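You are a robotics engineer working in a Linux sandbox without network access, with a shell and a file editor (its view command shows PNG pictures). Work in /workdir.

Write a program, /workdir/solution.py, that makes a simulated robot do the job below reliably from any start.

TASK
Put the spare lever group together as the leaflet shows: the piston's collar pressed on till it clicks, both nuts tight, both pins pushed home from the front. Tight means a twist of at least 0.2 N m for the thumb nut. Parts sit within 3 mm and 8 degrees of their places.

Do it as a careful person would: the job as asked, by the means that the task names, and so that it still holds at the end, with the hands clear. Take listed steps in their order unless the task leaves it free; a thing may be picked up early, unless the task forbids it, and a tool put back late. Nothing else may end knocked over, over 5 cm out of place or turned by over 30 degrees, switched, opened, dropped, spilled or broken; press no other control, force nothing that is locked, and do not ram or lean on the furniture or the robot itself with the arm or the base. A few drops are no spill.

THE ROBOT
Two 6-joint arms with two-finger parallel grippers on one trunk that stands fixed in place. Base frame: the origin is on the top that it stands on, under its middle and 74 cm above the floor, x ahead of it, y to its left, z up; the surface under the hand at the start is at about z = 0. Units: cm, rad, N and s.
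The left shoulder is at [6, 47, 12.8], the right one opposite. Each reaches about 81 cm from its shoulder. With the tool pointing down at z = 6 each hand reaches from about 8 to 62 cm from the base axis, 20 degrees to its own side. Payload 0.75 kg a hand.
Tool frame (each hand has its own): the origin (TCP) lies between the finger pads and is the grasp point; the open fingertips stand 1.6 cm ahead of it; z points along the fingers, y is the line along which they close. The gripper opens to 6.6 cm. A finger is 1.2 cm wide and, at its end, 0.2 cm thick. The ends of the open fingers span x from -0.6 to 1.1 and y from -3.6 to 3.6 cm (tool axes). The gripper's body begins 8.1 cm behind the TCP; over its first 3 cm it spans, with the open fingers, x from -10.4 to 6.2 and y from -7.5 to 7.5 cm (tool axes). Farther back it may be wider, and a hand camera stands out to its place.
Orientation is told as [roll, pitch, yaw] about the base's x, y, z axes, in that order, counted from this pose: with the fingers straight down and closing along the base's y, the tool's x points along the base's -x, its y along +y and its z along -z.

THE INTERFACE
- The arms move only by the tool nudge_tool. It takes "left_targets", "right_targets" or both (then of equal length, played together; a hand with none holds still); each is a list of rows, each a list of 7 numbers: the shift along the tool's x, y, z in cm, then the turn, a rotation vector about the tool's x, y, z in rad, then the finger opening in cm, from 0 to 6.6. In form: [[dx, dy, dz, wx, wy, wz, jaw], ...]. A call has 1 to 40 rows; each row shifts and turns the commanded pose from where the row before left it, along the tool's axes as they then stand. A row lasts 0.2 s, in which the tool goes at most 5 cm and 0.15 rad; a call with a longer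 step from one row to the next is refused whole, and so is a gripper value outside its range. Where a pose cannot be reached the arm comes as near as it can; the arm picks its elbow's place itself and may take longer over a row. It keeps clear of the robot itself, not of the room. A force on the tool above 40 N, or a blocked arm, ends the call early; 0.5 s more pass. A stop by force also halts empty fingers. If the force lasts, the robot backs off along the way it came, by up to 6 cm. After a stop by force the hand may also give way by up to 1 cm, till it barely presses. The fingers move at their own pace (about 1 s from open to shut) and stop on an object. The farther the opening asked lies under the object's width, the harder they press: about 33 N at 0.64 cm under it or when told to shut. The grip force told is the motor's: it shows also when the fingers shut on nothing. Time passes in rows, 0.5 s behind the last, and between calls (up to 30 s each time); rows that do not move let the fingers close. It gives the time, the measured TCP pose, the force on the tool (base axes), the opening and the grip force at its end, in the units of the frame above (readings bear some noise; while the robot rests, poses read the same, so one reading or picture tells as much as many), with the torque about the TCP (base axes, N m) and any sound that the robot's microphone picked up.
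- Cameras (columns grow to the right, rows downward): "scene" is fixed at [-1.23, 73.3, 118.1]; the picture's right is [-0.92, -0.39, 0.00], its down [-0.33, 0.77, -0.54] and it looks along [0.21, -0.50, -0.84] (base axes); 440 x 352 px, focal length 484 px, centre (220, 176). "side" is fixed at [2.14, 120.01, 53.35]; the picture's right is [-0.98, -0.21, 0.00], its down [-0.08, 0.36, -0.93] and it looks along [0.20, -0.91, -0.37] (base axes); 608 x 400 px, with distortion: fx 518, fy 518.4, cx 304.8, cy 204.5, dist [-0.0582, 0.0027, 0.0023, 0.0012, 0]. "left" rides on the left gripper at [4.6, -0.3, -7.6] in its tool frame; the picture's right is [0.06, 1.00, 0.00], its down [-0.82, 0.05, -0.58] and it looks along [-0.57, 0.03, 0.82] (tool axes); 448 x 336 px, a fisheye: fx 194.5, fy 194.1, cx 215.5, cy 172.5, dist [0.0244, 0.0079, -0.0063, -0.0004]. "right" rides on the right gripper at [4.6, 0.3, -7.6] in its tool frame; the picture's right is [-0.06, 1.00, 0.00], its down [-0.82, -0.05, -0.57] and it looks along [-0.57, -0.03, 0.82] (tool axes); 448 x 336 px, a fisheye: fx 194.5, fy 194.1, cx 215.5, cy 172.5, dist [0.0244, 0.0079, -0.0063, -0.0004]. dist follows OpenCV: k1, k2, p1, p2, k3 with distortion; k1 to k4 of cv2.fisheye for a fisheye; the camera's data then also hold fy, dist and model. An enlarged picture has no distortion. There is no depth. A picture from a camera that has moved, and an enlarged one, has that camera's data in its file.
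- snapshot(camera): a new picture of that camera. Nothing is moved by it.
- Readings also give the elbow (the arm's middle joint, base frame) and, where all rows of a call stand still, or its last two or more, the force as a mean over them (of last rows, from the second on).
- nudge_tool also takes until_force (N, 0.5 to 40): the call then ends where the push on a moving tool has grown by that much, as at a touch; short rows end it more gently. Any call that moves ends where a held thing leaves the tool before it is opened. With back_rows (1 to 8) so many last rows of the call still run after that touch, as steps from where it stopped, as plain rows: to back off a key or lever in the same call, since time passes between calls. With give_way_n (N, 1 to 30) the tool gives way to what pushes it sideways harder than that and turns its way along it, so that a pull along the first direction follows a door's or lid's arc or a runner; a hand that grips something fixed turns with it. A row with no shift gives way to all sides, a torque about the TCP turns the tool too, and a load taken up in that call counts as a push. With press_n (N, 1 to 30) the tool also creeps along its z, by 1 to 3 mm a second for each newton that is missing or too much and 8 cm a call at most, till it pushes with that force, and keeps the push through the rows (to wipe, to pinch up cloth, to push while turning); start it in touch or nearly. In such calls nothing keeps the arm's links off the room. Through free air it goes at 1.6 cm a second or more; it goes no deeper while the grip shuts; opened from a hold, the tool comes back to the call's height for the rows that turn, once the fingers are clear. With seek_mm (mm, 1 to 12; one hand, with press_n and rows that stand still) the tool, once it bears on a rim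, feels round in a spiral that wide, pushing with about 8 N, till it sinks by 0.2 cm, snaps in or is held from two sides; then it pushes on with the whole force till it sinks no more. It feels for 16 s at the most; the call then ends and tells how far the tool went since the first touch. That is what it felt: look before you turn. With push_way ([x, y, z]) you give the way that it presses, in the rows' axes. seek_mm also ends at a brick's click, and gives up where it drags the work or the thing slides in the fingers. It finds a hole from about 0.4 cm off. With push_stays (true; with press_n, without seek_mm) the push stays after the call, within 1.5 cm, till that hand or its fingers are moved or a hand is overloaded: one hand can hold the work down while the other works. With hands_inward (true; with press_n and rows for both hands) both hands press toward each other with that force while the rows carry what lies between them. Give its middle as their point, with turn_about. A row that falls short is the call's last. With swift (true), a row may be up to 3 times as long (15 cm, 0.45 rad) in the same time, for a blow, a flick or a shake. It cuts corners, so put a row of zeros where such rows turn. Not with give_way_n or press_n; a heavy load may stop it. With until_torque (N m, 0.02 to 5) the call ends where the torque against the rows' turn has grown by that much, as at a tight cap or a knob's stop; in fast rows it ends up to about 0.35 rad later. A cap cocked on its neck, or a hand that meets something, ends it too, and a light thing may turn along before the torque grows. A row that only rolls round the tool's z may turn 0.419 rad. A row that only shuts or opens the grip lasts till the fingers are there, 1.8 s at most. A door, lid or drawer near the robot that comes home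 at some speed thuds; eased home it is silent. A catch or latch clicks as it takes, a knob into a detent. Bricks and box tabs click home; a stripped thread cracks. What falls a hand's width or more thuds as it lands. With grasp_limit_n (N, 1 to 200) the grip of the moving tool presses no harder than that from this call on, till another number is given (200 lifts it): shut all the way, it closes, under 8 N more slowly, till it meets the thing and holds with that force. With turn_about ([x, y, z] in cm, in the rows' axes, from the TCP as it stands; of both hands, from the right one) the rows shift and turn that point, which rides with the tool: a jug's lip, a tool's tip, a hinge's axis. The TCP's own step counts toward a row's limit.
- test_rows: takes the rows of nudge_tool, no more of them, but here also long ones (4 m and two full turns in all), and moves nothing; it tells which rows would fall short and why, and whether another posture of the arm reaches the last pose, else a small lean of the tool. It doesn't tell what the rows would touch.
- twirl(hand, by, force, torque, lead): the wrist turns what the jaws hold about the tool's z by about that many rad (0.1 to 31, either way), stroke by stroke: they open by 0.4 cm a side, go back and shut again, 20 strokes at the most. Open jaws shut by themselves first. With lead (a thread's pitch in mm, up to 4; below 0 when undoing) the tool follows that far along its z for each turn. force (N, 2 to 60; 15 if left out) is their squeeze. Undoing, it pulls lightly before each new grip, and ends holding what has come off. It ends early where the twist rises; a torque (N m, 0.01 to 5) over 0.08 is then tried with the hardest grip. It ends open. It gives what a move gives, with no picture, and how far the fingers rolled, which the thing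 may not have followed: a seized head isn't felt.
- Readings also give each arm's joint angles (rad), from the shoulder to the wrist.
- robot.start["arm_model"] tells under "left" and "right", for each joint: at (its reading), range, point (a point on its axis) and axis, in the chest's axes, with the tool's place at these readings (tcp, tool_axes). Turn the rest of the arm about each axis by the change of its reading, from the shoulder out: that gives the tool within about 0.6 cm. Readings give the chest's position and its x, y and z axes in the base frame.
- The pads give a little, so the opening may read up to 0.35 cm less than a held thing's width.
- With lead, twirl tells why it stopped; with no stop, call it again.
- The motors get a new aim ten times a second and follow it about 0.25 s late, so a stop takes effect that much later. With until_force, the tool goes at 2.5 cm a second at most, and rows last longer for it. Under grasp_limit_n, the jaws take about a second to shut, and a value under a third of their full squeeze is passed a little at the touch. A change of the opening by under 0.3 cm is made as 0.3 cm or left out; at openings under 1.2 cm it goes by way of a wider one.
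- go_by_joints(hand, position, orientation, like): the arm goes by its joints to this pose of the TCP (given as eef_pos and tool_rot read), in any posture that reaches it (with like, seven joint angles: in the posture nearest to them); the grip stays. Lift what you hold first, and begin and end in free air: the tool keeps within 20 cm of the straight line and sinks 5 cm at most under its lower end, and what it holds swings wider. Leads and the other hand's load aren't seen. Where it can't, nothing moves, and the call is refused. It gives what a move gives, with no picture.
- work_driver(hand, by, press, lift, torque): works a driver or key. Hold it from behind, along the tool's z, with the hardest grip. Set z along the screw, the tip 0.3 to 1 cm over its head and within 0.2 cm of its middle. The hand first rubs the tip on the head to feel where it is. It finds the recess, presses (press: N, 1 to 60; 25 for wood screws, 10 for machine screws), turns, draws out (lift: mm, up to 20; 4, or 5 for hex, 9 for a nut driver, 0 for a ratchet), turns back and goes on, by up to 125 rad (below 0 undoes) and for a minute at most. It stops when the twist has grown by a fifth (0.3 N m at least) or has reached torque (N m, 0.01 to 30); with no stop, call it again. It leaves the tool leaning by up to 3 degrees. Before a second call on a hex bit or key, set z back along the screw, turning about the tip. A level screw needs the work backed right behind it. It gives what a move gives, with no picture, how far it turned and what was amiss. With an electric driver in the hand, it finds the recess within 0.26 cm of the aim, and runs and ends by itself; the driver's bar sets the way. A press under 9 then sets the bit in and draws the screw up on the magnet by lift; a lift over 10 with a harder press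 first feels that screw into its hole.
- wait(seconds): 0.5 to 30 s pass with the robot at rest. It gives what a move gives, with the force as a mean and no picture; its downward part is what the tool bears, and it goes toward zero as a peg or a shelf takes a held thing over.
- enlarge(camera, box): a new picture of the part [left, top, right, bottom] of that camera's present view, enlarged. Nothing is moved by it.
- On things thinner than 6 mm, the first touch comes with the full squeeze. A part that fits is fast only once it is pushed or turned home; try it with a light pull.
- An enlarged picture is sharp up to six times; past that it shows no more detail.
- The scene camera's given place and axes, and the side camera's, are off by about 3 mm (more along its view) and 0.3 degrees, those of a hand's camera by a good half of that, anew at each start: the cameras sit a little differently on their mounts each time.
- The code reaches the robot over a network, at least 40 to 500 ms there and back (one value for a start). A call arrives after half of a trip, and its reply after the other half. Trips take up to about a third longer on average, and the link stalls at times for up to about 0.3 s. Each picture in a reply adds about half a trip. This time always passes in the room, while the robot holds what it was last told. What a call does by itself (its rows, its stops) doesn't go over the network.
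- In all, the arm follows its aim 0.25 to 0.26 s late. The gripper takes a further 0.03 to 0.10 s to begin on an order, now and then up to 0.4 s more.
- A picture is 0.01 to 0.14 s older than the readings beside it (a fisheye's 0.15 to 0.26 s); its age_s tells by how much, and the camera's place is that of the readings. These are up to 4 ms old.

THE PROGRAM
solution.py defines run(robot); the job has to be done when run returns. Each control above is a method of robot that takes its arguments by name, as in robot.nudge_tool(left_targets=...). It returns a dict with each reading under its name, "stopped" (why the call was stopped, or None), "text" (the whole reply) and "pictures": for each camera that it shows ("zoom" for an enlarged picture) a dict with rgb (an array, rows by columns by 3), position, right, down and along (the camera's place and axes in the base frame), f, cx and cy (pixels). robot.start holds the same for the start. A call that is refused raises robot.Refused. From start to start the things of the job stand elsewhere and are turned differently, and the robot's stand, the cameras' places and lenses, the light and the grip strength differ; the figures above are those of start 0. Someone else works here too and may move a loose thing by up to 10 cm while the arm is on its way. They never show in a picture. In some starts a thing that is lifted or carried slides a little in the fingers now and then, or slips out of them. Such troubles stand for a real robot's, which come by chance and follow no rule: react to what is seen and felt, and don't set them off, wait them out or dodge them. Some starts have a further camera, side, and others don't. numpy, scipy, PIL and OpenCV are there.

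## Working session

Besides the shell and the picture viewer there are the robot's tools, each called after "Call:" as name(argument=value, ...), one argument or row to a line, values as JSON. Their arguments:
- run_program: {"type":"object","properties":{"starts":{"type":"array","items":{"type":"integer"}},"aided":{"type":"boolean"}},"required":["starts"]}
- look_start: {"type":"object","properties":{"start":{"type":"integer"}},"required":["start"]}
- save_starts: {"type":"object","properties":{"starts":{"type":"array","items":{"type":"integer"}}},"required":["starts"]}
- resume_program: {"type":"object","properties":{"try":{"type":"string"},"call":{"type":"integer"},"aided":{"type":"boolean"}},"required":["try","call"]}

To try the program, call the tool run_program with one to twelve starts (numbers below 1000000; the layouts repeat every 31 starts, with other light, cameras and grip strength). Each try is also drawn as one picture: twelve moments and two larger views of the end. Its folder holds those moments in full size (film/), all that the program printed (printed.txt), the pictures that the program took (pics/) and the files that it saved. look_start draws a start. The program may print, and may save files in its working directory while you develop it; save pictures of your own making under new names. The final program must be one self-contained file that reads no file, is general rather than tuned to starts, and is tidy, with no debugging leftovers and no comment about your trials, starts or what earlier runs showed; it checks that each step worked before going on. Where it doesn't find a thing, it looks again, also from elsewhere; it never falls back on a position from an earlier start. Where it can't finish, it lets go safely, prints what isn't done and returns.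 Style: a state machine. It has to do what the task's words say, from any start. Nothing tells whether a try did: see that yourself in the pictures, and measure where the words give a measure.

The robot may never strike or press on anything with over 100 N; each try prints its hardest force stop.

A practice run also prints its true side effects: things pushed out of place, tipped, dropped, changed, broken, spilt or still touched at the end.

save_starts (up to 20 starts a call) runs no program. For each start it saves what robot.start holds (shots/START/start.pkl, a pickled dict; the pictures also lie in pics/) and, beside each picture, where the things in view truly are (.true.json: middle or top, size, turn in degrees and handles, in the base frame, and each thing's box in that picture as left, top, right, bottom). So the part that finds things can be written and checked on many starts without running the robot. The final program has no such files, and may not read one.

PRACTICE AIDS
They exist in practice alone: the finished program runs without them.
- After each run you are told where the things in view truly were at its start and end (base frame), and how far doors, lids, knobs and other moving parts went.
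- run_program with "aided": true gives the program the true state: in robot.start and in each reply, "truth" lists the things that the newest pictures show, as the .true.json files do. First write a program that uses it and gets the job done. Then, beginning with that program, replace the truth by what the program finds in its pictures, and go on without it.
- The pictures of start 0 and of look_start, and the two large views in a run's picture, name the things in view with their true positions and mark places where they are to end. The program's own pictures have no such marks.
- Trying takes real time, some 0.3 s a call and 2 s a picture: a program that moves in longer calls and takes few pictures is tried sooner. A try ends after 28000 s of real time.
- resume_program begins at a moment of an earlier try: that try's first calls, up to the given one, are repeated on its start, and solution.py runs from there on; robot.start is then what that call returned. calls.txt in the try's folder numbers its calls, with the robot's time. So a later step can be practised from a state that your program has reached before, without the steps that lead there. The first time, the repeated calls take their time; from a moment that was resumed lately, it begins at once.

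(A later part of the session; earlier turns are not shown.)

```bash
cd /workdir; wc -l src/*.py; cat src/g_plan.py src/h_moves.py
```

```text
   110 src/a_geom.py
   152 src/b_shapes.py
   212 src/c_parts.py
   195 src/d_vision.py
   131 src/e_belief.py
   213 src/f_arms.py
   214 src/g_plan.py
   111 src/h_moves.py
   166 src/h_views.py
   209 src/i_cell.py
   151 src/i_find.py
   249 src/j_hands.py
   246 src/k_fit.py
   179 src/l_job.py
  2538 total
# ---------------------------------------------------------------- grips

class Grip:
    """The tool's pose in a part's frame, the part's width there, and how much this grip is to be avoided."""

    def __init__(self, pose, width, cost):
        self.pose, self.width, self.cost = pose, width, cost


def pinch(point, width, lean, azimuth=0.0, depth=0.0, cost=0.0, at=np.eye(4), ends=PINCH):
    """A grip from above, leaning about the line along which the fingers close; their ends go `depth` past `point`."""
    R = rot_z(azimuth) @ DOWNWARD @ rot_y(math.radians(lean))
    return Grip(at @ frame(R, point + R @ (depth * UP - ends)), width, cost)


def poke(z, width, lean, cost, at=np.eye(4)):
    """A pose of the fingers in which the lower corners of their ends bear on a face at height z."""
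    return pinch((0, 0, z), width, lean, cost=cost, at=at, ends=PINCH - (0.45 * np.clip(lean / 10, -1, 1), 0, 0))


ON_ROLL_AXIS = PINCH * (0, 0, 1)
HEAD_UP = frame(rot_x(math.pi))  # a pin's frame, turned over
PIN_LEANS = [(sign * lean, ((lean - 50) / 40) ** 2 + tip_hidden)
             for lean in (75, 65, 55, 45, 30, 15) for sign, tip_hidden in ((-1, 0), (1, 0.7))]


def grips_for(kind):
    def upright(z, width, leans=(0, 8, -8, 16, -16, 24, -24, 32, -32, -40), x=0.0, y=0.0, cost=0.0, depth=0.0, **more):
        return [pinch((x, y, z + (0 if depth else 0.45 * abs(math.sin(math.radians(lean))))), width, lean, depth=depth,
                      cost=cost + (lean / 30) ** 2, **more) for lean in leans]

    if kind is LINER:
        return upright(6.25, 6.0, depth=1.1)
    if kind is PISTON:
        return upright(11.45, 0.8) + [g for a in range(12) for g in upright(9.6, 1.6, azimuth=a * math.pi / 12, cost=0.6)]
    if kind in (SEAL, SPACER):
        return upright(0.25, 2 * kind.high[0])
    if kind is COLLAR:
        return upright(0.7, 2.7)
    if kind is NUT:
        return upright(0.6, 2.6, ends=ON_ROLL_AXIS)
    if kind is COVER:
        return [g for y in np.arange(-3.5, 3.6, 0.5) for g in upright(
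            0.25, 5.8, range(-45, 36, 5), y=y, azimuth=math.pi / 2, cost=(y / 2) ** 2)]
    if kind is LEVER:
        return [g for a in (0, math.pi) for g in upright(-0.3, 1.68, x=1.7, azimuth=a)]
    return [pinch((0, 0, 0.95), 1.38, lean, depth=0.35, cost=cost, at=HEAD_UP) for lean, cost in PIN_LEANS]


def turns_of(kind, count=24):
    """The turns about its z that leave a part as it is."""
    return [flat(0, 0, 0, a) for a in np.linspace(0, 2 * math.pi, kind.symmetry or count, endpoint=False)]


# ---------------------------------------------------------------- postures and ways

FINGER_ROOM = np.tile(np.minimum(0.25 * (PINCH[2] - FINGER_SKIN[:, 2]), 1.2) + 0.1, 2)
LINK_RADIUS, FREE_AIR, TRAVEL_HEIGHTS = 4.5, 1.8, (17.5, 20.5, 24.0, 28.5)
NO_LOAD = np.zeros((0, 3))
BETWEEN_FINGERS = PINCH - np.outer(np.arange(0, 8, 1.5), UP)


def posture_cost(arm, q):
    """Low for postures far from the arm's limits, above all from a straight elbow, with the forearm little rolled."""
    near = np.r_[np.minimum(q - JOINT_LOW, JOINT_HIGH - q) / (0.3, 0.2, 0.3, 0.3, 0.3, 0.4),
                 (SHOULDER_LIFTS - arm.burden(q)) / 12]
    straight = max(0.0, 1.0 + ELBOW_SET - q[2])
    return float((np.maximum(1 - near, 0) ** 2).sum() + 14 * straight ** 2 + 0.03 * q[5] ** 2 + 0.2 * q[3] ** 2)


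def link_clearance(arm, links, room):
    away = np.linalg.norm(links[:, :2] - arm.shoulder[:2], axis=1) > 18
    return room.distance(links[away], 10.0).min() - LINK_RADIUS if away.any() else 5.0


def elbow_room(arm, q, width, room, own=None):
    """The least share of the room that each part of the hand would like; `own` is the thing between the fingers."""
    fingers, palm, links = arm.outline_at(q, width)
    shares = [(room.distance(fingers, 2.0) / FINGER_ROOM).min(), room.distance(palm, 3.0).min() / 2.5,
              link_clearance(arm, links, room) / 2.5]
    return min(shares + ([own.distance(palm, 1.5).min() / 1.0] if own else []))


def clearance(arm, q, width, room, load):
    fingers, palm, links = arm.outline_at(q, width)
    points = np.vstack([fingers[::3], palm, carry(arm.pose_at(q), np.vstack([load, BETWEEN_FINGERS]))])
    return min(room.distance(points).min(), link_clearance(arm, links, room) + 1.0)


def leaned_into_reach(arm, tool, pivot, bend=0.62):
    """The posture for a pose, with the hand leaning about `pivot` if it has to, to reach it or to keep the elbow's `bend`."""
    axis = unit(np.cross(pivot - arm.shoulder, UP)) * np.sign(norm((pivot - arm.shoulder)[:2]) - 32)
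    for lean in np.radians(np.arange(0, 39, 1.5)):
        q = arm.reach(shift(*pivot) @ frame(rot(axis * lean)) @ shift(*-pivot) @ tool)
        if q is not None and q[2] > ELBOW_SET + bend:
            return q
    return None


def way_out(arm, tool, back, width, room, load=NO_LOAD, rise=0.0):
    """Postures from a pose out into free air: straight by `back`, then up by `rise` at least. None if there is no way."""
    way = [arm.reach(shift(*back * t) @ tool, 0.8) for t in np.linspace(0, 1, int(norm(back) / 1.5) + 2)]
    if any(q is None for q in way):
        return None
    tool = shift(*back) @ tool
    hanging = carry(tool, np.vstack([load, PINCH]))
    pivot = np.r_[carry(tool, PINCH)[:2], hanging[:, 2].min()]
    for height in np.arange(1.5, 26, 1.5):
        q = leaned_into_reach(arm, shift(z=height) @ tool, pivot + UP * height)
        if q is None or elbow_room(arm, q, width, room) < 0.15:
            return None
        way.append(q)
        if height >= rise and clearance(arm, q, width, room, load) >= FREE_AIR:
            return way
    return None


class Stand:
    """How an arm stands to hold a part at some pose: the part's turn, the way out from there, and the cost."""

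    def __init__(self, turn, way, cost):
        self.turn, self.way, self.cost = turn, way, cost


def best_stand(arm, pose, kind, grip, back, width, room, loaded, limit=9.0, slack=0.0):
    """The best way to hold a part of this kind at `pose` with this grip, or None."""
    options = []
    for turn in turns_of(kind):
        q, drawn_back = (arm.reach(shift(*back * t) @ pose @ turn @ grip.pose, slack) for t in (0, 1))
        if q is not None and drawn_back is not None:
            options.append((max(posture_cost(arm, q), posture_cost(arm, drawn_back)), q, turn))
    own = Room(posed(pose, kind.solids), table=False)
    load = carry(inv(grip.pose), kind.points) if loaded else NO_LOAD
    rated = []
    for cost, q, turn in sorted(options, key=lambda o: o[0]):
        if cost < min([limit] + [r[0] + 0.3 for r in rated]):
            share = elbow_room(arm, q, width, room, own)
            if share > 0.15:
                rated.append((cost + 4 * max(0.0, 1 - share) ** 2 + 20 * max(0.0, 0.27 - share), turn))
    for cost, turn in sorted(rated, key=lambda r: r[0])[:4]:
        way = cost < limit and way_out(arm, pose @ turn @ grip.pose, back, width, room, load)
        if way and any(way_up(arm, way[-1], width, room, load, height, 1.8) for height in TRAVEL_HEIGHTS[1:3]):
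            return Stand(turn, way, cost)
    return None


def lowest(arm, q, load):
    return carry(arm.pose_at(q), np.vstack([load, PINCH]))[:, 2].min()


def lifted(arm, q, load, height):
    """The posture with the hand straight above, leaning if it has to, and all that hangs above `height`."""
    tool, rise = arm.pose_at(q), height - lowest(arm, q, load)
    above = leaned_into_reach(arm, shift(z=rise) @ tool, carry(tool, PINCH) + UP * rise) if rise > 0 else q
    return swung_up(arm, q, load, height) if above is None or np.abs(above - q).max() > 1.0 else above


def swung_up(arm, q, load, height):
    """The posture with the arm swung up about the shoulder till all that hangs is above `height`."""
    q = q.copy()
    while lowest(arm, q, load) < height and q[1] > JOINT_LOW[1] + 0.3:
        q[1] -= 0.03
        q[4] = min(q[4] + 0.03, max(q[4], JOINT_HIGH[4] - 0.05))
        if q[1] + q[2] > 2.2:
            q[2] -= 0.03
            q[4] = min(q[4] + 0.03, JOINT_HIGH[4] - 0.05)
    return q


def free_way(arm, postures, width, room, load, margin):
    """Whether straight lines in joint space through these postures keep clear by `margin`, or less near the ends."""
    ends = [(arm.pose_at(q)[:3, 3], clearance(arm, q, width, room, load) - 0.4) for q in (postures[0], postures[-1])]
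    slack = max(0.3, arm.excess(postures[0]), arm.excess(postures[-1]))
    for a, b in zip(postures, postures[1:]):
        count = int(np.abs((b - a) * (55, 55, 40, 20, 20, 12)).max() / 2.0) + 1
        for t in np.arange(1, count + 1) / count:
            q = a + (b - a) * t
            wanted = min([margin] + [spare + 0.2 * norm(arm.pose_at(q)[:3, 3] - end) for end, spare in ends])
            if arm.excess(q) > slack + 0.01 or clearance(arm, q, width, room, load) < wanted:
                return False
    return True


def way_up(arm, q, width, room, load, height, margin):
    """Postures from `q` in free air up to a height, by a step aside if something overhangs. None if there is no way."""
    def climbs():
        yield [lifted(arm, q, load, height)]
        yield [swung_up(arm, q, load, height)]
        for distance, angle in itertools.product((3, 6, 10), np.arange(8) * math.pi / 4):
            aside = arm.reach(shift(*rot_z(angle)[:, 0] * distance + UP * 1.5) @ arm.pose_at(q))
            if aside is not None:
                yield [aside, lifted(arm, aside, load, height)]

    for stops in climbs():
        if (arm.excess(stops[-1]) <= max(0.3, arm.excess(q)) and clearance(arm, stops[-1], width, room, load) > margin
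                and free_way(arm, [q, *stops], width, room, load, margin)):
            return stops
    return None


def route(arm, goal, width, room, load):
    """The postures up and over the top of what stands on the table, and those down to `goal`; None if there is no way."""
    start = arm.q
    if norm(arm.pose_at(start)[:3, 3] - arm.pose_at(goal)[:3, 3]) < 7 and free_way(arm, [start, goal], width, room, load, 3.0):
        return [], [goal]
    for margin, height in itertools.product((3.0, 1.5), TRAVEL_HEIGHTS):
        up = way_up(arm, start, width, room, load, height, margin)
        down = up and way_up(arm, goal, width, room, load, height, margin)
        for pull in (0, 0.3, 0.6) if down else ():
            drawn = [np.clip(swung_up(arm, q + (0, -pull, pull, 0, 0, 0), load, height), JOINT_LOW, JOINT_HIGH)
                     for q in (up[-1], down[-1]) if pull]
            if free_way(arm, [up[-1], *drawn, down[-1]], width, room, load, margin):
                return [*up, *drawn, down[-1]], [*down[:-1], goal]
    return None
# ---------------------------------------------------------------- planning to move a part

RELAY_COST = 2.0


class Place:
    """Where a part is to rest: a pose on `holder`, or on the table if there is none.

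    The part comes along `axis` from `back` cm away and is let go `drop` cm before it is there.
    `gates` are the distances on that way at which it meets an opening.
    """

    def __init__(self, holder, pose, back, drop=0.05, gates=(), axis=UP):
        self.holder, self.pose, self.back, self.drop, self.gates, self.axis = holder, pose, back, drop, gates, axis

    def way(self):
        return self.holder.world()[:3, :3] @ self.axis if self.holder else self.axis

    def world(self, distance=0.0):
        return shift(*self.way() * distance) @ (self.holder.world() @ self.pose if self.holder else self.pose)

    def has_entered(self, pose):
        """Whether a part at this pose is past the first gate."""
        off = (pose - self.world())[:3, 3]
        along = off @ self.way()
        return bool(self.gates) and along < self.gates[0] - 0.3 and norm(off - along * self.way()) < 0.8


class Move:
    """An arm and a grip to bring a part to a place, with how the arm stands to take it."""

    def __init__(self, arm, grip, place, take, cost):
        self.arm, self.grip, self.place, self.take, self.cost = arm, grip, place, take, cost


def wide_for(grip):
    return min(grip.width + 1.4, JAW_MAX)


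def loose_for(width):
    return min(width + (1.4 if width < 2 else 0.8), JAW_MAX)


def way_off(kind, pose, grip, berth):
    """The straight way by which a part is taken up; the open fingers come by it too."""
    if berth:
        return berth.way() * max(1.0, float((berth.world(berth.back) - pose)[:3, 3] @ berth.way()))
    ends = carry(pose @ grip.pose, PINCH)[2]
    return UP * max(1.0, carry(pose, kind.points)[:, 2].max() - ends + 0.7)


def stand_to_take(arm, kind, pose, grip, room, berth, limit):
    return best_stand(arm, pose, kind, grip, way_off(kind, pose, grip, berth), wide_for(grip), room, True, limit)


def stand_to_leave(arm, kind, place, grip, room, limit, slack=0.0):
    back = place.way() * (place.back - place.drop)
    return best_stand(arm, place.world(place.drop), kind, grip, back, loose_for(grip.width), room, True, limit, slack)


def best_move(kind, pose, berth, place, rooms, shunned, limit=9.0):
    """The best way for one of the arms in `rooms` to bring a part from `pose` to its place; None if there is none.

    Grips like those of the `shunned` moves cost more.
    """
    best = None
    for grip, (arm, room) in itertools.product(sorted(grips_for(kind), key=lambda g: g.cost), rooms.items()):
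        cost = grip.cost + sum(move.arm is arm and norm(gap(move.grip.pose, grip.pose)[3:]) < 0.2 for move in shunned)
        left = (best.cost if best else limit) - cost
        leave = left > 0 and stand_to_leave(arm, kind, place, grip, room, left)
        take = leave and stand_to_take(arm, kind, pose, grip, room, berth, left - leave.cost)
        if take:
            best = Move(arm, grip, place, take, cost + take.cost + leave.cost)
    return best


def free_spots(kind, rest, room, toward):
    """Places on the table for a part in this pose of `rest`, the roomiest and nearest to `toward` first."""
    yaws = np.arange(8) * math.pi / 4 if kind in (PIN, LEVER) else np.arange(4) * math.pi / 4 if kind.symmetry else [0.0]
    above = Room([], table=False)
    above.back, above.size, above.clutter = room.back, room.size, room.clutter
    rated = []
    for x, y, yaw in itertools.product(np.arange(8, 48, 2.5), np.arange(-30, 31, 2.5), yaws):
        pose = flat(x, y, 0, yaw) @ rest
        free = above.distance(carry(pose, kind.points[::4]), 6.0).min()
        if free > 2.0:
            rated.append((0.08 * norm(pose[:2, 3] - toward) + 0.25 * (6.0 - free) ** 1.5, pose))
    return [Place(None, pose, 1.5) for _, pose in sorted(rated, key=lambda r: r[0])]


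def first_move(thing, place, rooms, shunned):
    """The move that brings a thing to its place, or else to a spot on the table from which that can be done."""
    kind, pose = thing.kind, thing.world()
    best = best_move(kind, pose, thing.berth, place, rooms, shunned)
    cost = best.cost if best else math.inf
    if cost < 3.0:
        return best
    spots = free_spots(kind, rest_of(kind), next(iter(rooms.values())), np.array([18.0, 0.0]))
    tried = []
    for spot in spots:
        if len(tried) >= (4 if cost < math.inf else 24):
            break
        if all(norm(gap(spot.pose, other) * (1, 1, 1, 8, 8, 8)) > 6 for other in tried):
            tried.append(spot.pose)
            first = best_move(kind, pose, thing.berth, spot, rooms, shunned, min(9.0, cost - RELAY_COST))
            second = first and best_move(kind, spot.pose, None, place, rooms, shunned, min(9.0, cost - RELAY_COST - first.cost))
            if second:
                best, cost = first, first.cost + second.cost + RELAY_COST
    return best
```

```bash
cd /workdir; cat src/j_hands.py
```

```text
# ---------------------------------------------------------------- taking, carrying and setting down

SOFT_GRIP_N = 4.0
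LOAD_SAG = (0, 0.3, 0.25, 0, 0.15, 0)
HEAD_TOP = np.array([(x, y, z) for x, z in ((-5.6, 15.8), (3.5, 9.1), (-3.5, 9.1)) for y in (-1, 1)] + [
    (0, y, z) for y in (-5.8, 5.8) for z in (9.1, 11.5)])
LEADS = {PIN: (0, 0, 2.5), LEVER: (POST_X / 2, 0, -0.8)}  # the point of a part that goes in first


def slip(pose, slide, swing):
    """The covariance of a held part's pose if it slides between the fingers, and swings about the line between them."""
    lever = lever_to(pose[:3, 3], PINCH - 0.3 * UP)
    return lever @ np.diag([slide, slide / 6, slide, swing / 4, swing, swing / 4]) ** 2 @ lever.T


class Hands(Finder):
    """The cell with the skills that all parts need."""

    def rooms(self, thing):
        return {arm: self.room(arm, [thing], alone=True) for arm in self.arms}

    def reckon_with(self, kg):
        for arm in self.arms:
            arm.payload = kg

    def look(self, arm, things, points=None, least=0.36):
        """Measure things in one picture from the hand; gives a fit or None for each."""
        if points is None:
            points = np.vstack([carry(t.world(), HEAD_TOP) if t.kind is HEAD else t.points() for t in things])
        picture = self.picture(arm.camera, points, 190 if things[0].kind is NUT else 90)
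        return [self.measure(picture, arm.camera, thing, least) for thing in things]

    def sight(self, arm, thing):
        """Measure a thing that is about to be handled; if it is not near where it was, it is lost."""
        for across, least in ((0.1, 0.36), (1.0, 0.5)):
            self.belief.loosen(thing, spread(across, 0, 0, 0.1 * across * bool(thing.kind.symmetry)))
            if self.look(arm, [thing], least=least)[0]:
                return
        thing.lose()
        raise Trouble(f"the {thing.kind.name} is not where it was")

    def look_at_load(self, arm, guides=(), points=None):
        """See how the part lies in the fingers now; the first of the `guides` has to be seen too."""
        self.belief.loosen(arm.held, slip(arm.held.pose, 0.06, 0.015))
        fits = self.look(arm, [arm.held, *guides], points)
        if fits[0] is None and not self.find_load(arm):
            raise Trouble(f"the {arm.held.kind.name} is not seen in the hand")
        if guides and fits[1] is None:
            self.sight(arm, guides[0])

    def find_load(self, arm):
        """Look for a held part that has slid or swung far in the fingers."""
        thing, camera = arm.held, arm.camera
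        poses = [shift(*PINCH) @ frame(rot_y(a)) @ shift(*-PINCH) @ thing.pose for a in np.arange(-4, 5) * 0.17]
        picture = self.picture(camera, carry(arm.world(), np.vstack([carry(pose, thing.kind.points) for pose in poses])))
        axes, blockers = in_axes(camera.pose[:3, :3].T), self.blockers(camera, thing)
        fits = [locate(picture, thing.body(), inv(camera.pose) @ pose, axes @ slip(pose, 0.35, 0.07) @ axes.T, blockers, tries=2)
                for pose in poses]
        best = max((fit for fit in fits if fit and fit.count >= 20), key=lambda fit: fit.score, default=None)
        if best is None or best.score < 0.42:
            return False
        pose = camera.pose @ best.pose
        thing.put(pose, slip(pose, 0.2, 0.05), arm)
        return self.look(arm, [thing])[0] is not None

    def approach(self, arm, goal):
        """Travel to a posture just above the parts, with the other arm out of the way."""
        self.park(self.other(arm))
        self.travel(arm, goal, self.check_table)

    def take(self, thing, move):
        """Come down on a part, looking at it twice, grip it and lift it into free air."""
        arm, grip, kind, berth = move.arm, move.grip, thing.kind, thing.berth
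        room = self.room(arm, [thing], alone=True)

        def tool():
            return thing.world() @ move.take.turn @ grip.pose

        def back():
            return way_off(kind, thing.world(), grip, berth)

        self.set_jaw(arm, wide_for(grip))
        self.approach(arm, (way_out(arm, tool(), back(), arm.jaw, room, rise=4.0) or move.take.way)[-1])
        if thing.holder:
            self.sight(arm, thing.holder)
        self.sight(arm, thing)
        if kind is PISTON and not berth:
            self.sight_tongue(arm.camera, thing)
        self.settle(arm, shift(*back()) @ tool(), tolerance=0.3, slack=0.5, tries=2, speed=1.2)
        self.sight(arm, thing)
        self.settle(arm, shift(*back()) @ tool(), way=-unit(back()), tolerance=0.12, slack=0.4)
        arm.lane = unit(back())
        if self.ease(arm, tool(), 0.9) > 0.35:
            raise Trouble(f"the fingers met something beside the {kind.name}")
        self.settle(arm, tool(), tolerance=0.16, slack=0.17, tries=2)
        out = back()
        self.play(arm, arm.rows_to_rest())
        self.set_jaw(arm, 0.0, grasp_limit_n=SOFT_GRIP_N if kind is SEAL or kind is PIN and berth else 200)
        if not -0.6 < arm.width - grip.width < 0.3:
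            raise Trouble(f"the grip on the {kind.name} is {arm.width:.2f} cm wide")
        pose, thing.taken_from = inv(arm.world()) @ thing.world() @ move.take.turn, thing.whereabouts()
        pose[1, 3] = inv(grip.pose)[1, 3]
        thing.put(pose, slip(pose, 0.1, 0.03) + spread(0.04, 0.04, 0.012, 0.015), arm)
        arm.held, arm.grip_width = thing, max(arm.width, grip.width)
        arm.doubt_aim(LOAD_SAG)
        if kind is PIN and berth:
            self.draw_out(arm, berth, move.take.turn)
            out = arm.lane = UP
        way = way_out(arm, arm.world(), out, arm.width, room, self.load_of(arm))
        if way is None:
            raise Trouble(f"no way to lift the {kind.name}")
        self.drive(arm, way[1:], 0.8)
        self.look_at_load(arm)

    def draw_out(self, arm, berth, turn):
        """Pull the lightly held pin from its hole bit by bit; if it binds and its holder follows, put it back."""
        pin, way, start = arm.held, berth.way(), arm.world()
        for pull in (1.0, 2.0, 3.3):
            self.ease(arm, shift(*way * pull + UP * 0.08) @ start, 0.55)
            self.belief.loosen(pin, slip(pin.pose, 0.1, 0.05))
            self.doubt_place(berth, 0.5)
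            picture = self.picture(arm.camera, np.vstack([pin.points(), carry(berth.world(), CUBE * 3.5)]))
            holder_seen = self.measure(picture, arm.camera, berth.holder, 0.45)
            self.measure(picture, arm.camera, pin)
            if not holder_seen or (pin.world() - berth.world())[:3, 3] @ way < pull - 0.65:
                self.ease(arm, start, 0.55)
                self.doubt_place(berth, 0.5)
                self.let_go(arm, berth, turn)
                raise Trouble("the pin does not come out")
        self.play(arm, arm.rows_to_rest() + [STILL] * 3, grasp_limit_n=200)

    def bring(self, arm, place, guides=()):
        """Carry the held part to the start of its way in, and through each gate; gives the turn that it has there."""
        thing, kind = arm.held, arm.held.kind
        stand = stand_to_leave(arm, kind, place, Grip(inv(thing.pose), arm.width, 0), self.room(arm, alone=True), 30.0, 0.6)
        if stand is None:
            raise Trouble(f"the {kind.name} cannot be brought to its place in this grip")

        def tool(distance):
            return place.world(distance) @ stand.turn @ inv(thing.pose)

        def lead():
            return carry(thing.pose, LEADS.get(kind, (0, 0, 0)))

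        def reaches(distance, step, within):
            there = self.miss(arm, tool(distance), lead(), -place.way())[1] < 0.15
            return there or self.ease(arm, tool(distance), step, lead()) < within

        def passes(gate, end):
            self.look_at_load(arm, guides)
            self.settle(arm, tool(gate + 0.35), lead(), -place.way())
            if reaches(max(gate - 0.65, end), 1.2, 0.3) and reaches(end, 0.9, 0.5):
                return True
            self.ease(arm, tool(min(gate + 1.2, place.back)), 1.2, lead())
            self.belief.loosen(thing, slip(thing.pose, 0.1, 0.04))
            self.doubt_place(place)
            return False

        self.approach(arm, stand.way[-1])
        self.doubt_place(place)
        self.look_at_load(arm, guides)
        self.settle(arm, tool(place.back), lead(), -place.way(), tolerance=0.25, slack=0.3, tries=2, speed=1.0)
        arm.lane = place.way()
        for gate, end in zip(place.gates, [gate + 0.6 for gate in place.gates[1:]] + [place.drop]):
            if not any(passes(gate, end) for _ in range(5)):
                raise Trouble(f"the {kind.name} does not go in")
        if not place.gates:
            reaches(place.drop, 0.8, 0.5)
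        return stand.turn

    def doubt_place(self, place, slid=0.1):
        """What a place stands on may have slid a little."""
        base = place.holder
        while base and base.holder:
            base = base.holder
        if base:
            self.belief.loosen(base, spread(slid, 0, 0, 0.08 * slid))

    def let_go(self, arm, place, turn):
        """Open the fingers a little, and draw the hand back into free air."""
        thing = arm.held
        self.play(arm, arm.rows_to_rest())
        self.set_jaw(arm, loose_for(arm.grip_width), rows=3, grasp_limit_n=200)
        arm.held = None
        self.reckon_with(0.0)
        arm.doubt_aim(LOAD_SAG)
        if place.holder:
            thing.put(place.pose @ turn, spread(0.05, 0.05, 0.005, 0.02), place.holder, place)
        else:
            thing.put(place.pose @ turn, spread(0.3, 0.02, 0.003, 0.05))
        self.withdraw(arm, [thing])

    def set_down(self, arm, anyhow=False):
        """Set the held part down on a free spot in its pose of rest, or `anyhow` as it hangs; tells whether it was."""
        thing, room = arm.held, self.room(arm, alone=True)
        with suppress(Trouble):
            self.look_at_load(arm)
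        grip, hanging = Grip(inv(thing.pose), arm.width, 0), frame(DOWNWARD) @ thing.pose
        hanging[:3, 3] -= carry(hanging, thing.kind.points).min(0)
        for rest, limit in itertools.product([rest_of(thing.kind)] + [hanging] * anyhow, (2.0, 30.0)):
            for spot in free_spots(thing.kind, rest, room, thing.middle()[:2])[::7]:
                stand = stand_to_leave(arm, thing.kind, spot, grip, room, limit)
                if stand:
                    self.approach(arm, stand.way[-1])
                    self.ease(arm, spot.world(spot.drop) @ stand.turn @ grip.pose, 0.9)
                    self.let_go(arm, spot, stand.turn)
                    return True
        return False

    def withdraw(self, arm, near):
        """Back off the way the hand came till it is past the things that it is `near`, then go up into free air."""
        load, axis, room = self.load_of(arm), arm.lane, self.room(arm, near)
        ends = (carry(arm.world(), np.vstack([load, PINCH])) @ axis).min()
        past = max([0.5] + [(t.points() @ axis).max() - ends + 0.6 for t in near])
        past = past if axis[2] > 0.9 else min(past, 3.3)
        for distance in (past, 0.6 * past, 0.3 * past, 0.3):
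            way = way_out(arm, arm.world(), axis * distance, arm.width, room, load, rise=2.0)
            if way:
                arm.lane = UP
                return self.drive(arm, way[1:], 1.0)
        raise Trouble(f"no way out for the {arm.name} hand")

    def retreat(self, arm):
        """Get the hand into free air from wherever it was stopped."""
        free = clearance(arm, arm.q, arm.width, self.room(arm), self.load_of(arm)) > FREE_AIR - 0.5
        if free and lowest(arm, arm.q, NO_LOAD) > 8 and (arm.held or arm.jaw > 0):
            return
        if not arm.held and arm.jaw < JAW_MAX:
            self.set_jaw(arm, arm.width + 0.8, rows=3, grasp_limit_n=200)
        hand = carry(arm.world(), np.vstack([self.load_of(arm), finger_points(arm.width)]))
        near = [t for t in self.things if t.placed and t is not arm.held
                and Room(t.solids(), table=False).distance(hand).min() < 0.6]
        try:
            self.withdraw(arm, near)
        except Trouble:
            self.play(arm, [[*map(float, arm.world()[2, :3]), 0.0, 0.0, 0.0]] * 6)
            arm.forget_aim()
            arm.lane = UP

    def check_load(self, arm, place):
        """If the fingers have shut, the part has gone on into the `place` that it was entering, or else it is lost."""
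        thing = arm.held
        if not thing or self.attempt(arm, [STILL] * 3) or arm.width > arm.grip_width - (1.5 if thing.kind is SEAL else 0.5):
            return
        arm.held, M, rest = None, thing.world(), rest_of(thing.kind)
        below = flat(M[0, 3], M[1, 3], 0, yaw_of(M @ inv(rest))) @ rest
        thing.put(place.pose, spread(0.05, 0.05, 0.005, 0.02), place.holder, place if place.holder else None)
        if not place.has_entered(M):
            thing.lose([thing.taken_from, thing.whereabouts(), (below, None, None)])
```

```bash
cd /workdir; cat src/l_job.py
```

```text
# ---------------------------------------------------------------- the job

TRIES_A_STEP = 7
SEATED_WITHIN = 0.3, math.radians(6)


class Step:
    """A step of the leaflet: a part to bring to its place, or an `action` on a part that is there."""

    def __init__(self, text, thing, place=None, guides=(), action=None):
        self.text, self.thing, self.place, self.guides, self.action = text, thing, place, list(guides), action
        self.done, self.troubles, self.shunned = False, 0, []


class Job:
    """The state machine: each state does its work and gives the next state."""

    def __init__(self, robot):
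        self.cell = cell = Fitter(robot)
        head, board, liner, piston = (cell.add(kind) for kind in (HEAD, BOARD, LINER, PISTON))
        low_seal, high_seal, collar, spacer, *nuts = (cell.add(kind) for kind in (SEAL, SEAL, COLLAR, SPACER, NUT, NUT))
        cover, lever, *pins = stocked = [cell.add(kind) for kind, _ in ON_BOARD]
        for thing, (kind, pose) in zip(stocked, ON_BOARD):
            berth = Place(board, pose, 2.9, axis=FRONT) if kind is PIN else None
            thing.put(pose, spread(0.06, 0.03, 0.006, 0.008), board, berth)
        self.piston, on_rod = piston, [head, piston]

        def seat(text, thing, guides, z, *way_in):
            return Step(text, thing, Place(head, shift(z=z), *way_in), guides)

        self.steps = [
            seat("put the liner in", liner, [head], 3.2, 6.5, 1.15, [5.92]),
            seat("put the piston in", piston, [head], 3.0, 7.2, 0.05, [6.6]),
            seat("put the first seal on", low_seal, on_rod, 3.8, 12.6, 5.75, [12.0, 5.8]),
            seat("put the spacer ring on", spacer, on_rod, 4.6, 11.8, 4.9, [11.2, 5.0]),
            seat("put the second seal on", high_seal, on_rod, 5.4, 11.0, 4.15, [10.4, 4.2]),
            seat("put the collar on", collar, on_rod, 6.2, 10.2, 4.4, [9.6, 7.8]),
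            Step("press the collar till it clicks", collar, action=partial(cell.press_collar, collar, piston)),
            seat("put the cover on", cover, on_rod, 9.6, 6.8, 1.85, [6.2, 1.92])]
        for nut, y in zip(nuts, (STUD_Y, -STUD_Y)):
            self.steps += [Step("start a thumb nut", nut, Place(head, shift(0, y, 11.3), 1.2, 0.7), [head]),
                           Step("run a thumb nut down", nut, action=partial(self.turn_nut, nut, cell.run_down))]
        self.steps += [Step("tighten a thumb nut", nut, action=partial(self.turn_nut, nut, cell.tighten))
                       for nut in reversed(nuts)]
        self.steps += [Step("turn the piston rod into line", piston, action=partial(cell.square_piston, piston)),
                       Step("put the lever on", lever, Place(head, shift(0.08, 0, PIVOT_Z), 2.6, 0.05, [1.8]), on_rod)]
        self.steps += [Step("put a pin in", pin, Place(lever, shift(x, -0.84, 0) @ ALONG_Y, 3.7, 0.08, [2.5], FRONT),
                            [lever, head]) for pin, x in zip(pins, (POST_X, 0.0))]
        self.steps += [Step("push a pin home", pin, action=partial(cell.push_pin, pin)) for pin in reversed(pins)]
        self.step, self.move, self.state = self.steps[0], None, self.survey

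    def run(self):
        while self.state:
            try:
                self.state = self.state()
            except (Trouble, self.cell.robot.Refused) as trouble:
                print(f"Trouble while trying to {self.step.text}: {trouble}")
                self.step.troubles += 1
                self.state = {self.give_up: self.finish, self.finish: None}.get(self.state, self.recover)
        undone = [step.text for step in self.steps if not step.done]
        print("Not done: " + "; ".join(undone) if undone else "The lever group is put together.")

    def survey(self):
        self.cell.survey()
        return self.choose

    def choose(self):
        cell = self.cell
        for step in self.steps:
            step.done &= step.thing.berth is not None
        if all(step.done for step in self.steps):
            return self.finish
        self.step = step = next(step for step in self.steps if not step.done)
        if step.troubles >= TRIES_A_STEP:
            return self.give_up
        if cell.missing():
            return self.search
        if step.action:
            return self.fasten
        if step.thing.berth is step.place:
            return self.check
        return self.fit if isinstance(step.thing.holder, Arm) else self.fetch

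    def search(self):
        self.cell.search()
        if self.cell.missing():
            raise Trouble("not found: " + ", ".join(thing.kind.name for thing in self.cell.missing()))
        return self.choose

    def fetch(self):
        cell, thing = self.cell, self.step.thing
        cell.reckon_with(thing.kind.kg)
        move = first_move(thing, self.step.place, cell.rooms(thing), self.step.shunned)
        if move is None:
            raise Trouble(f"no grip for the {thing.kind.name}")
        self.move = move
        cell.take(thing, move)
        return self.fit

    def fit(self):
        cell, step, arm, place = self.cell, self.step, self.move.arm, self.move.place
        home = place is step.place
        turn = cell.bring(arm, place, step.guides if home else [])
        if home and step.thing.kind is NUT:
            cell.start_nut(arm, place, turn)
        cell.let_go(arm, place, turn)
        if not home:
            cell.sight(arm, step.thing)
        return self.check if home else self.choose

    def check(self):
        """See or feel that the part is in its place; if it is not, it is taken again from where it is."""
        cell, step, arm = self.cell, self.step, self.move.arm
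        thing, kind = step.thing, step.thing.kind
        if kind is COVER:
            arm, height = cell.press_cover(thing, self.piston)
            step.done = abs(height) < 0.35
            if not step.done:
                thing.put(shift(z=height) @ thing.pose, spread(0.2, 0.3, 0.08, 0.06), thing.holder, thing.berth)
                cell.look(arm, [thing])
        elif kind is PIN:
            step.done = cell.gauge_pin(arm, thing) < 0.8
        elif kind in (SEAL, SPACER, COLLAR):
            step.done = True
        else:
            seat = thing.pose
            cell.belief.loosen(thing, spread(0.15 * (kind is LEVER), 0.3, 0.02, 0.02))
            if not cell.look(arm, [*step.guides[:1], thing])[-1]:
                cell.sight(arm, thing)
            off = gap(seat, thing.pose)
            thing.correct(np.r_[UP * max(0.0, -off[2]), 0, 0, 0])
            step.done = max(norm(off[:2]), off[2]) < SEATED_WITHIN[0] and norm(off[3:5]) < SEATED_WITHIN[1]
        if not step.done:
            return self.take_again()
        return self.choose

    def take_again(self):
        print(f"The {self.step.thing.kind.name} is not in its place; taking it again.")
        self.step.troubles += 1
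        return self.fetch if self.step.troubles < TRIES_A_STEP else self.give_up

    def fasten(self):
        self.step.action()
        self.step.done = True
        return self.choose

    def turn_nut(self, nut, how):
        strokes = self.cell.grasp_nut(nut)
        how(strokes)
        self.cell.withdraw(strokes.arm, [nut])

    def recover(self):
        """Get both hands into free air; a part that keeps giving trouble is set down and gripped anew."""
        cell = self.cell
        if self.step.troubles > TRIES_A_STEP + 2:
            return self.give_up
        if self.move and self.step.troubles > 1:
            self.step.shunned.append(self.move)
        for arm in cell.arms:
            cell.check_load(arm, self.move and self.move.place)
            cell.retreat(arm)
            thing = arm.held
            if thing and self.step.troubles % 2 == 0 and cell.set_down(arm):
                cell.sight(arm, thing)
        return self.survey if cell.clutter is Unsurveyed else self.choose

    def give_up(self):
        for arm in self.cell.arms:
            if arm.held:
                self.cell.set_down(arm, anyhow=True)
        return self.finish

    def finish(self):
        for arm in self.cell.arms:
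            self.cell.park(arm)


def run(robot):
    Job(robot).run()
```

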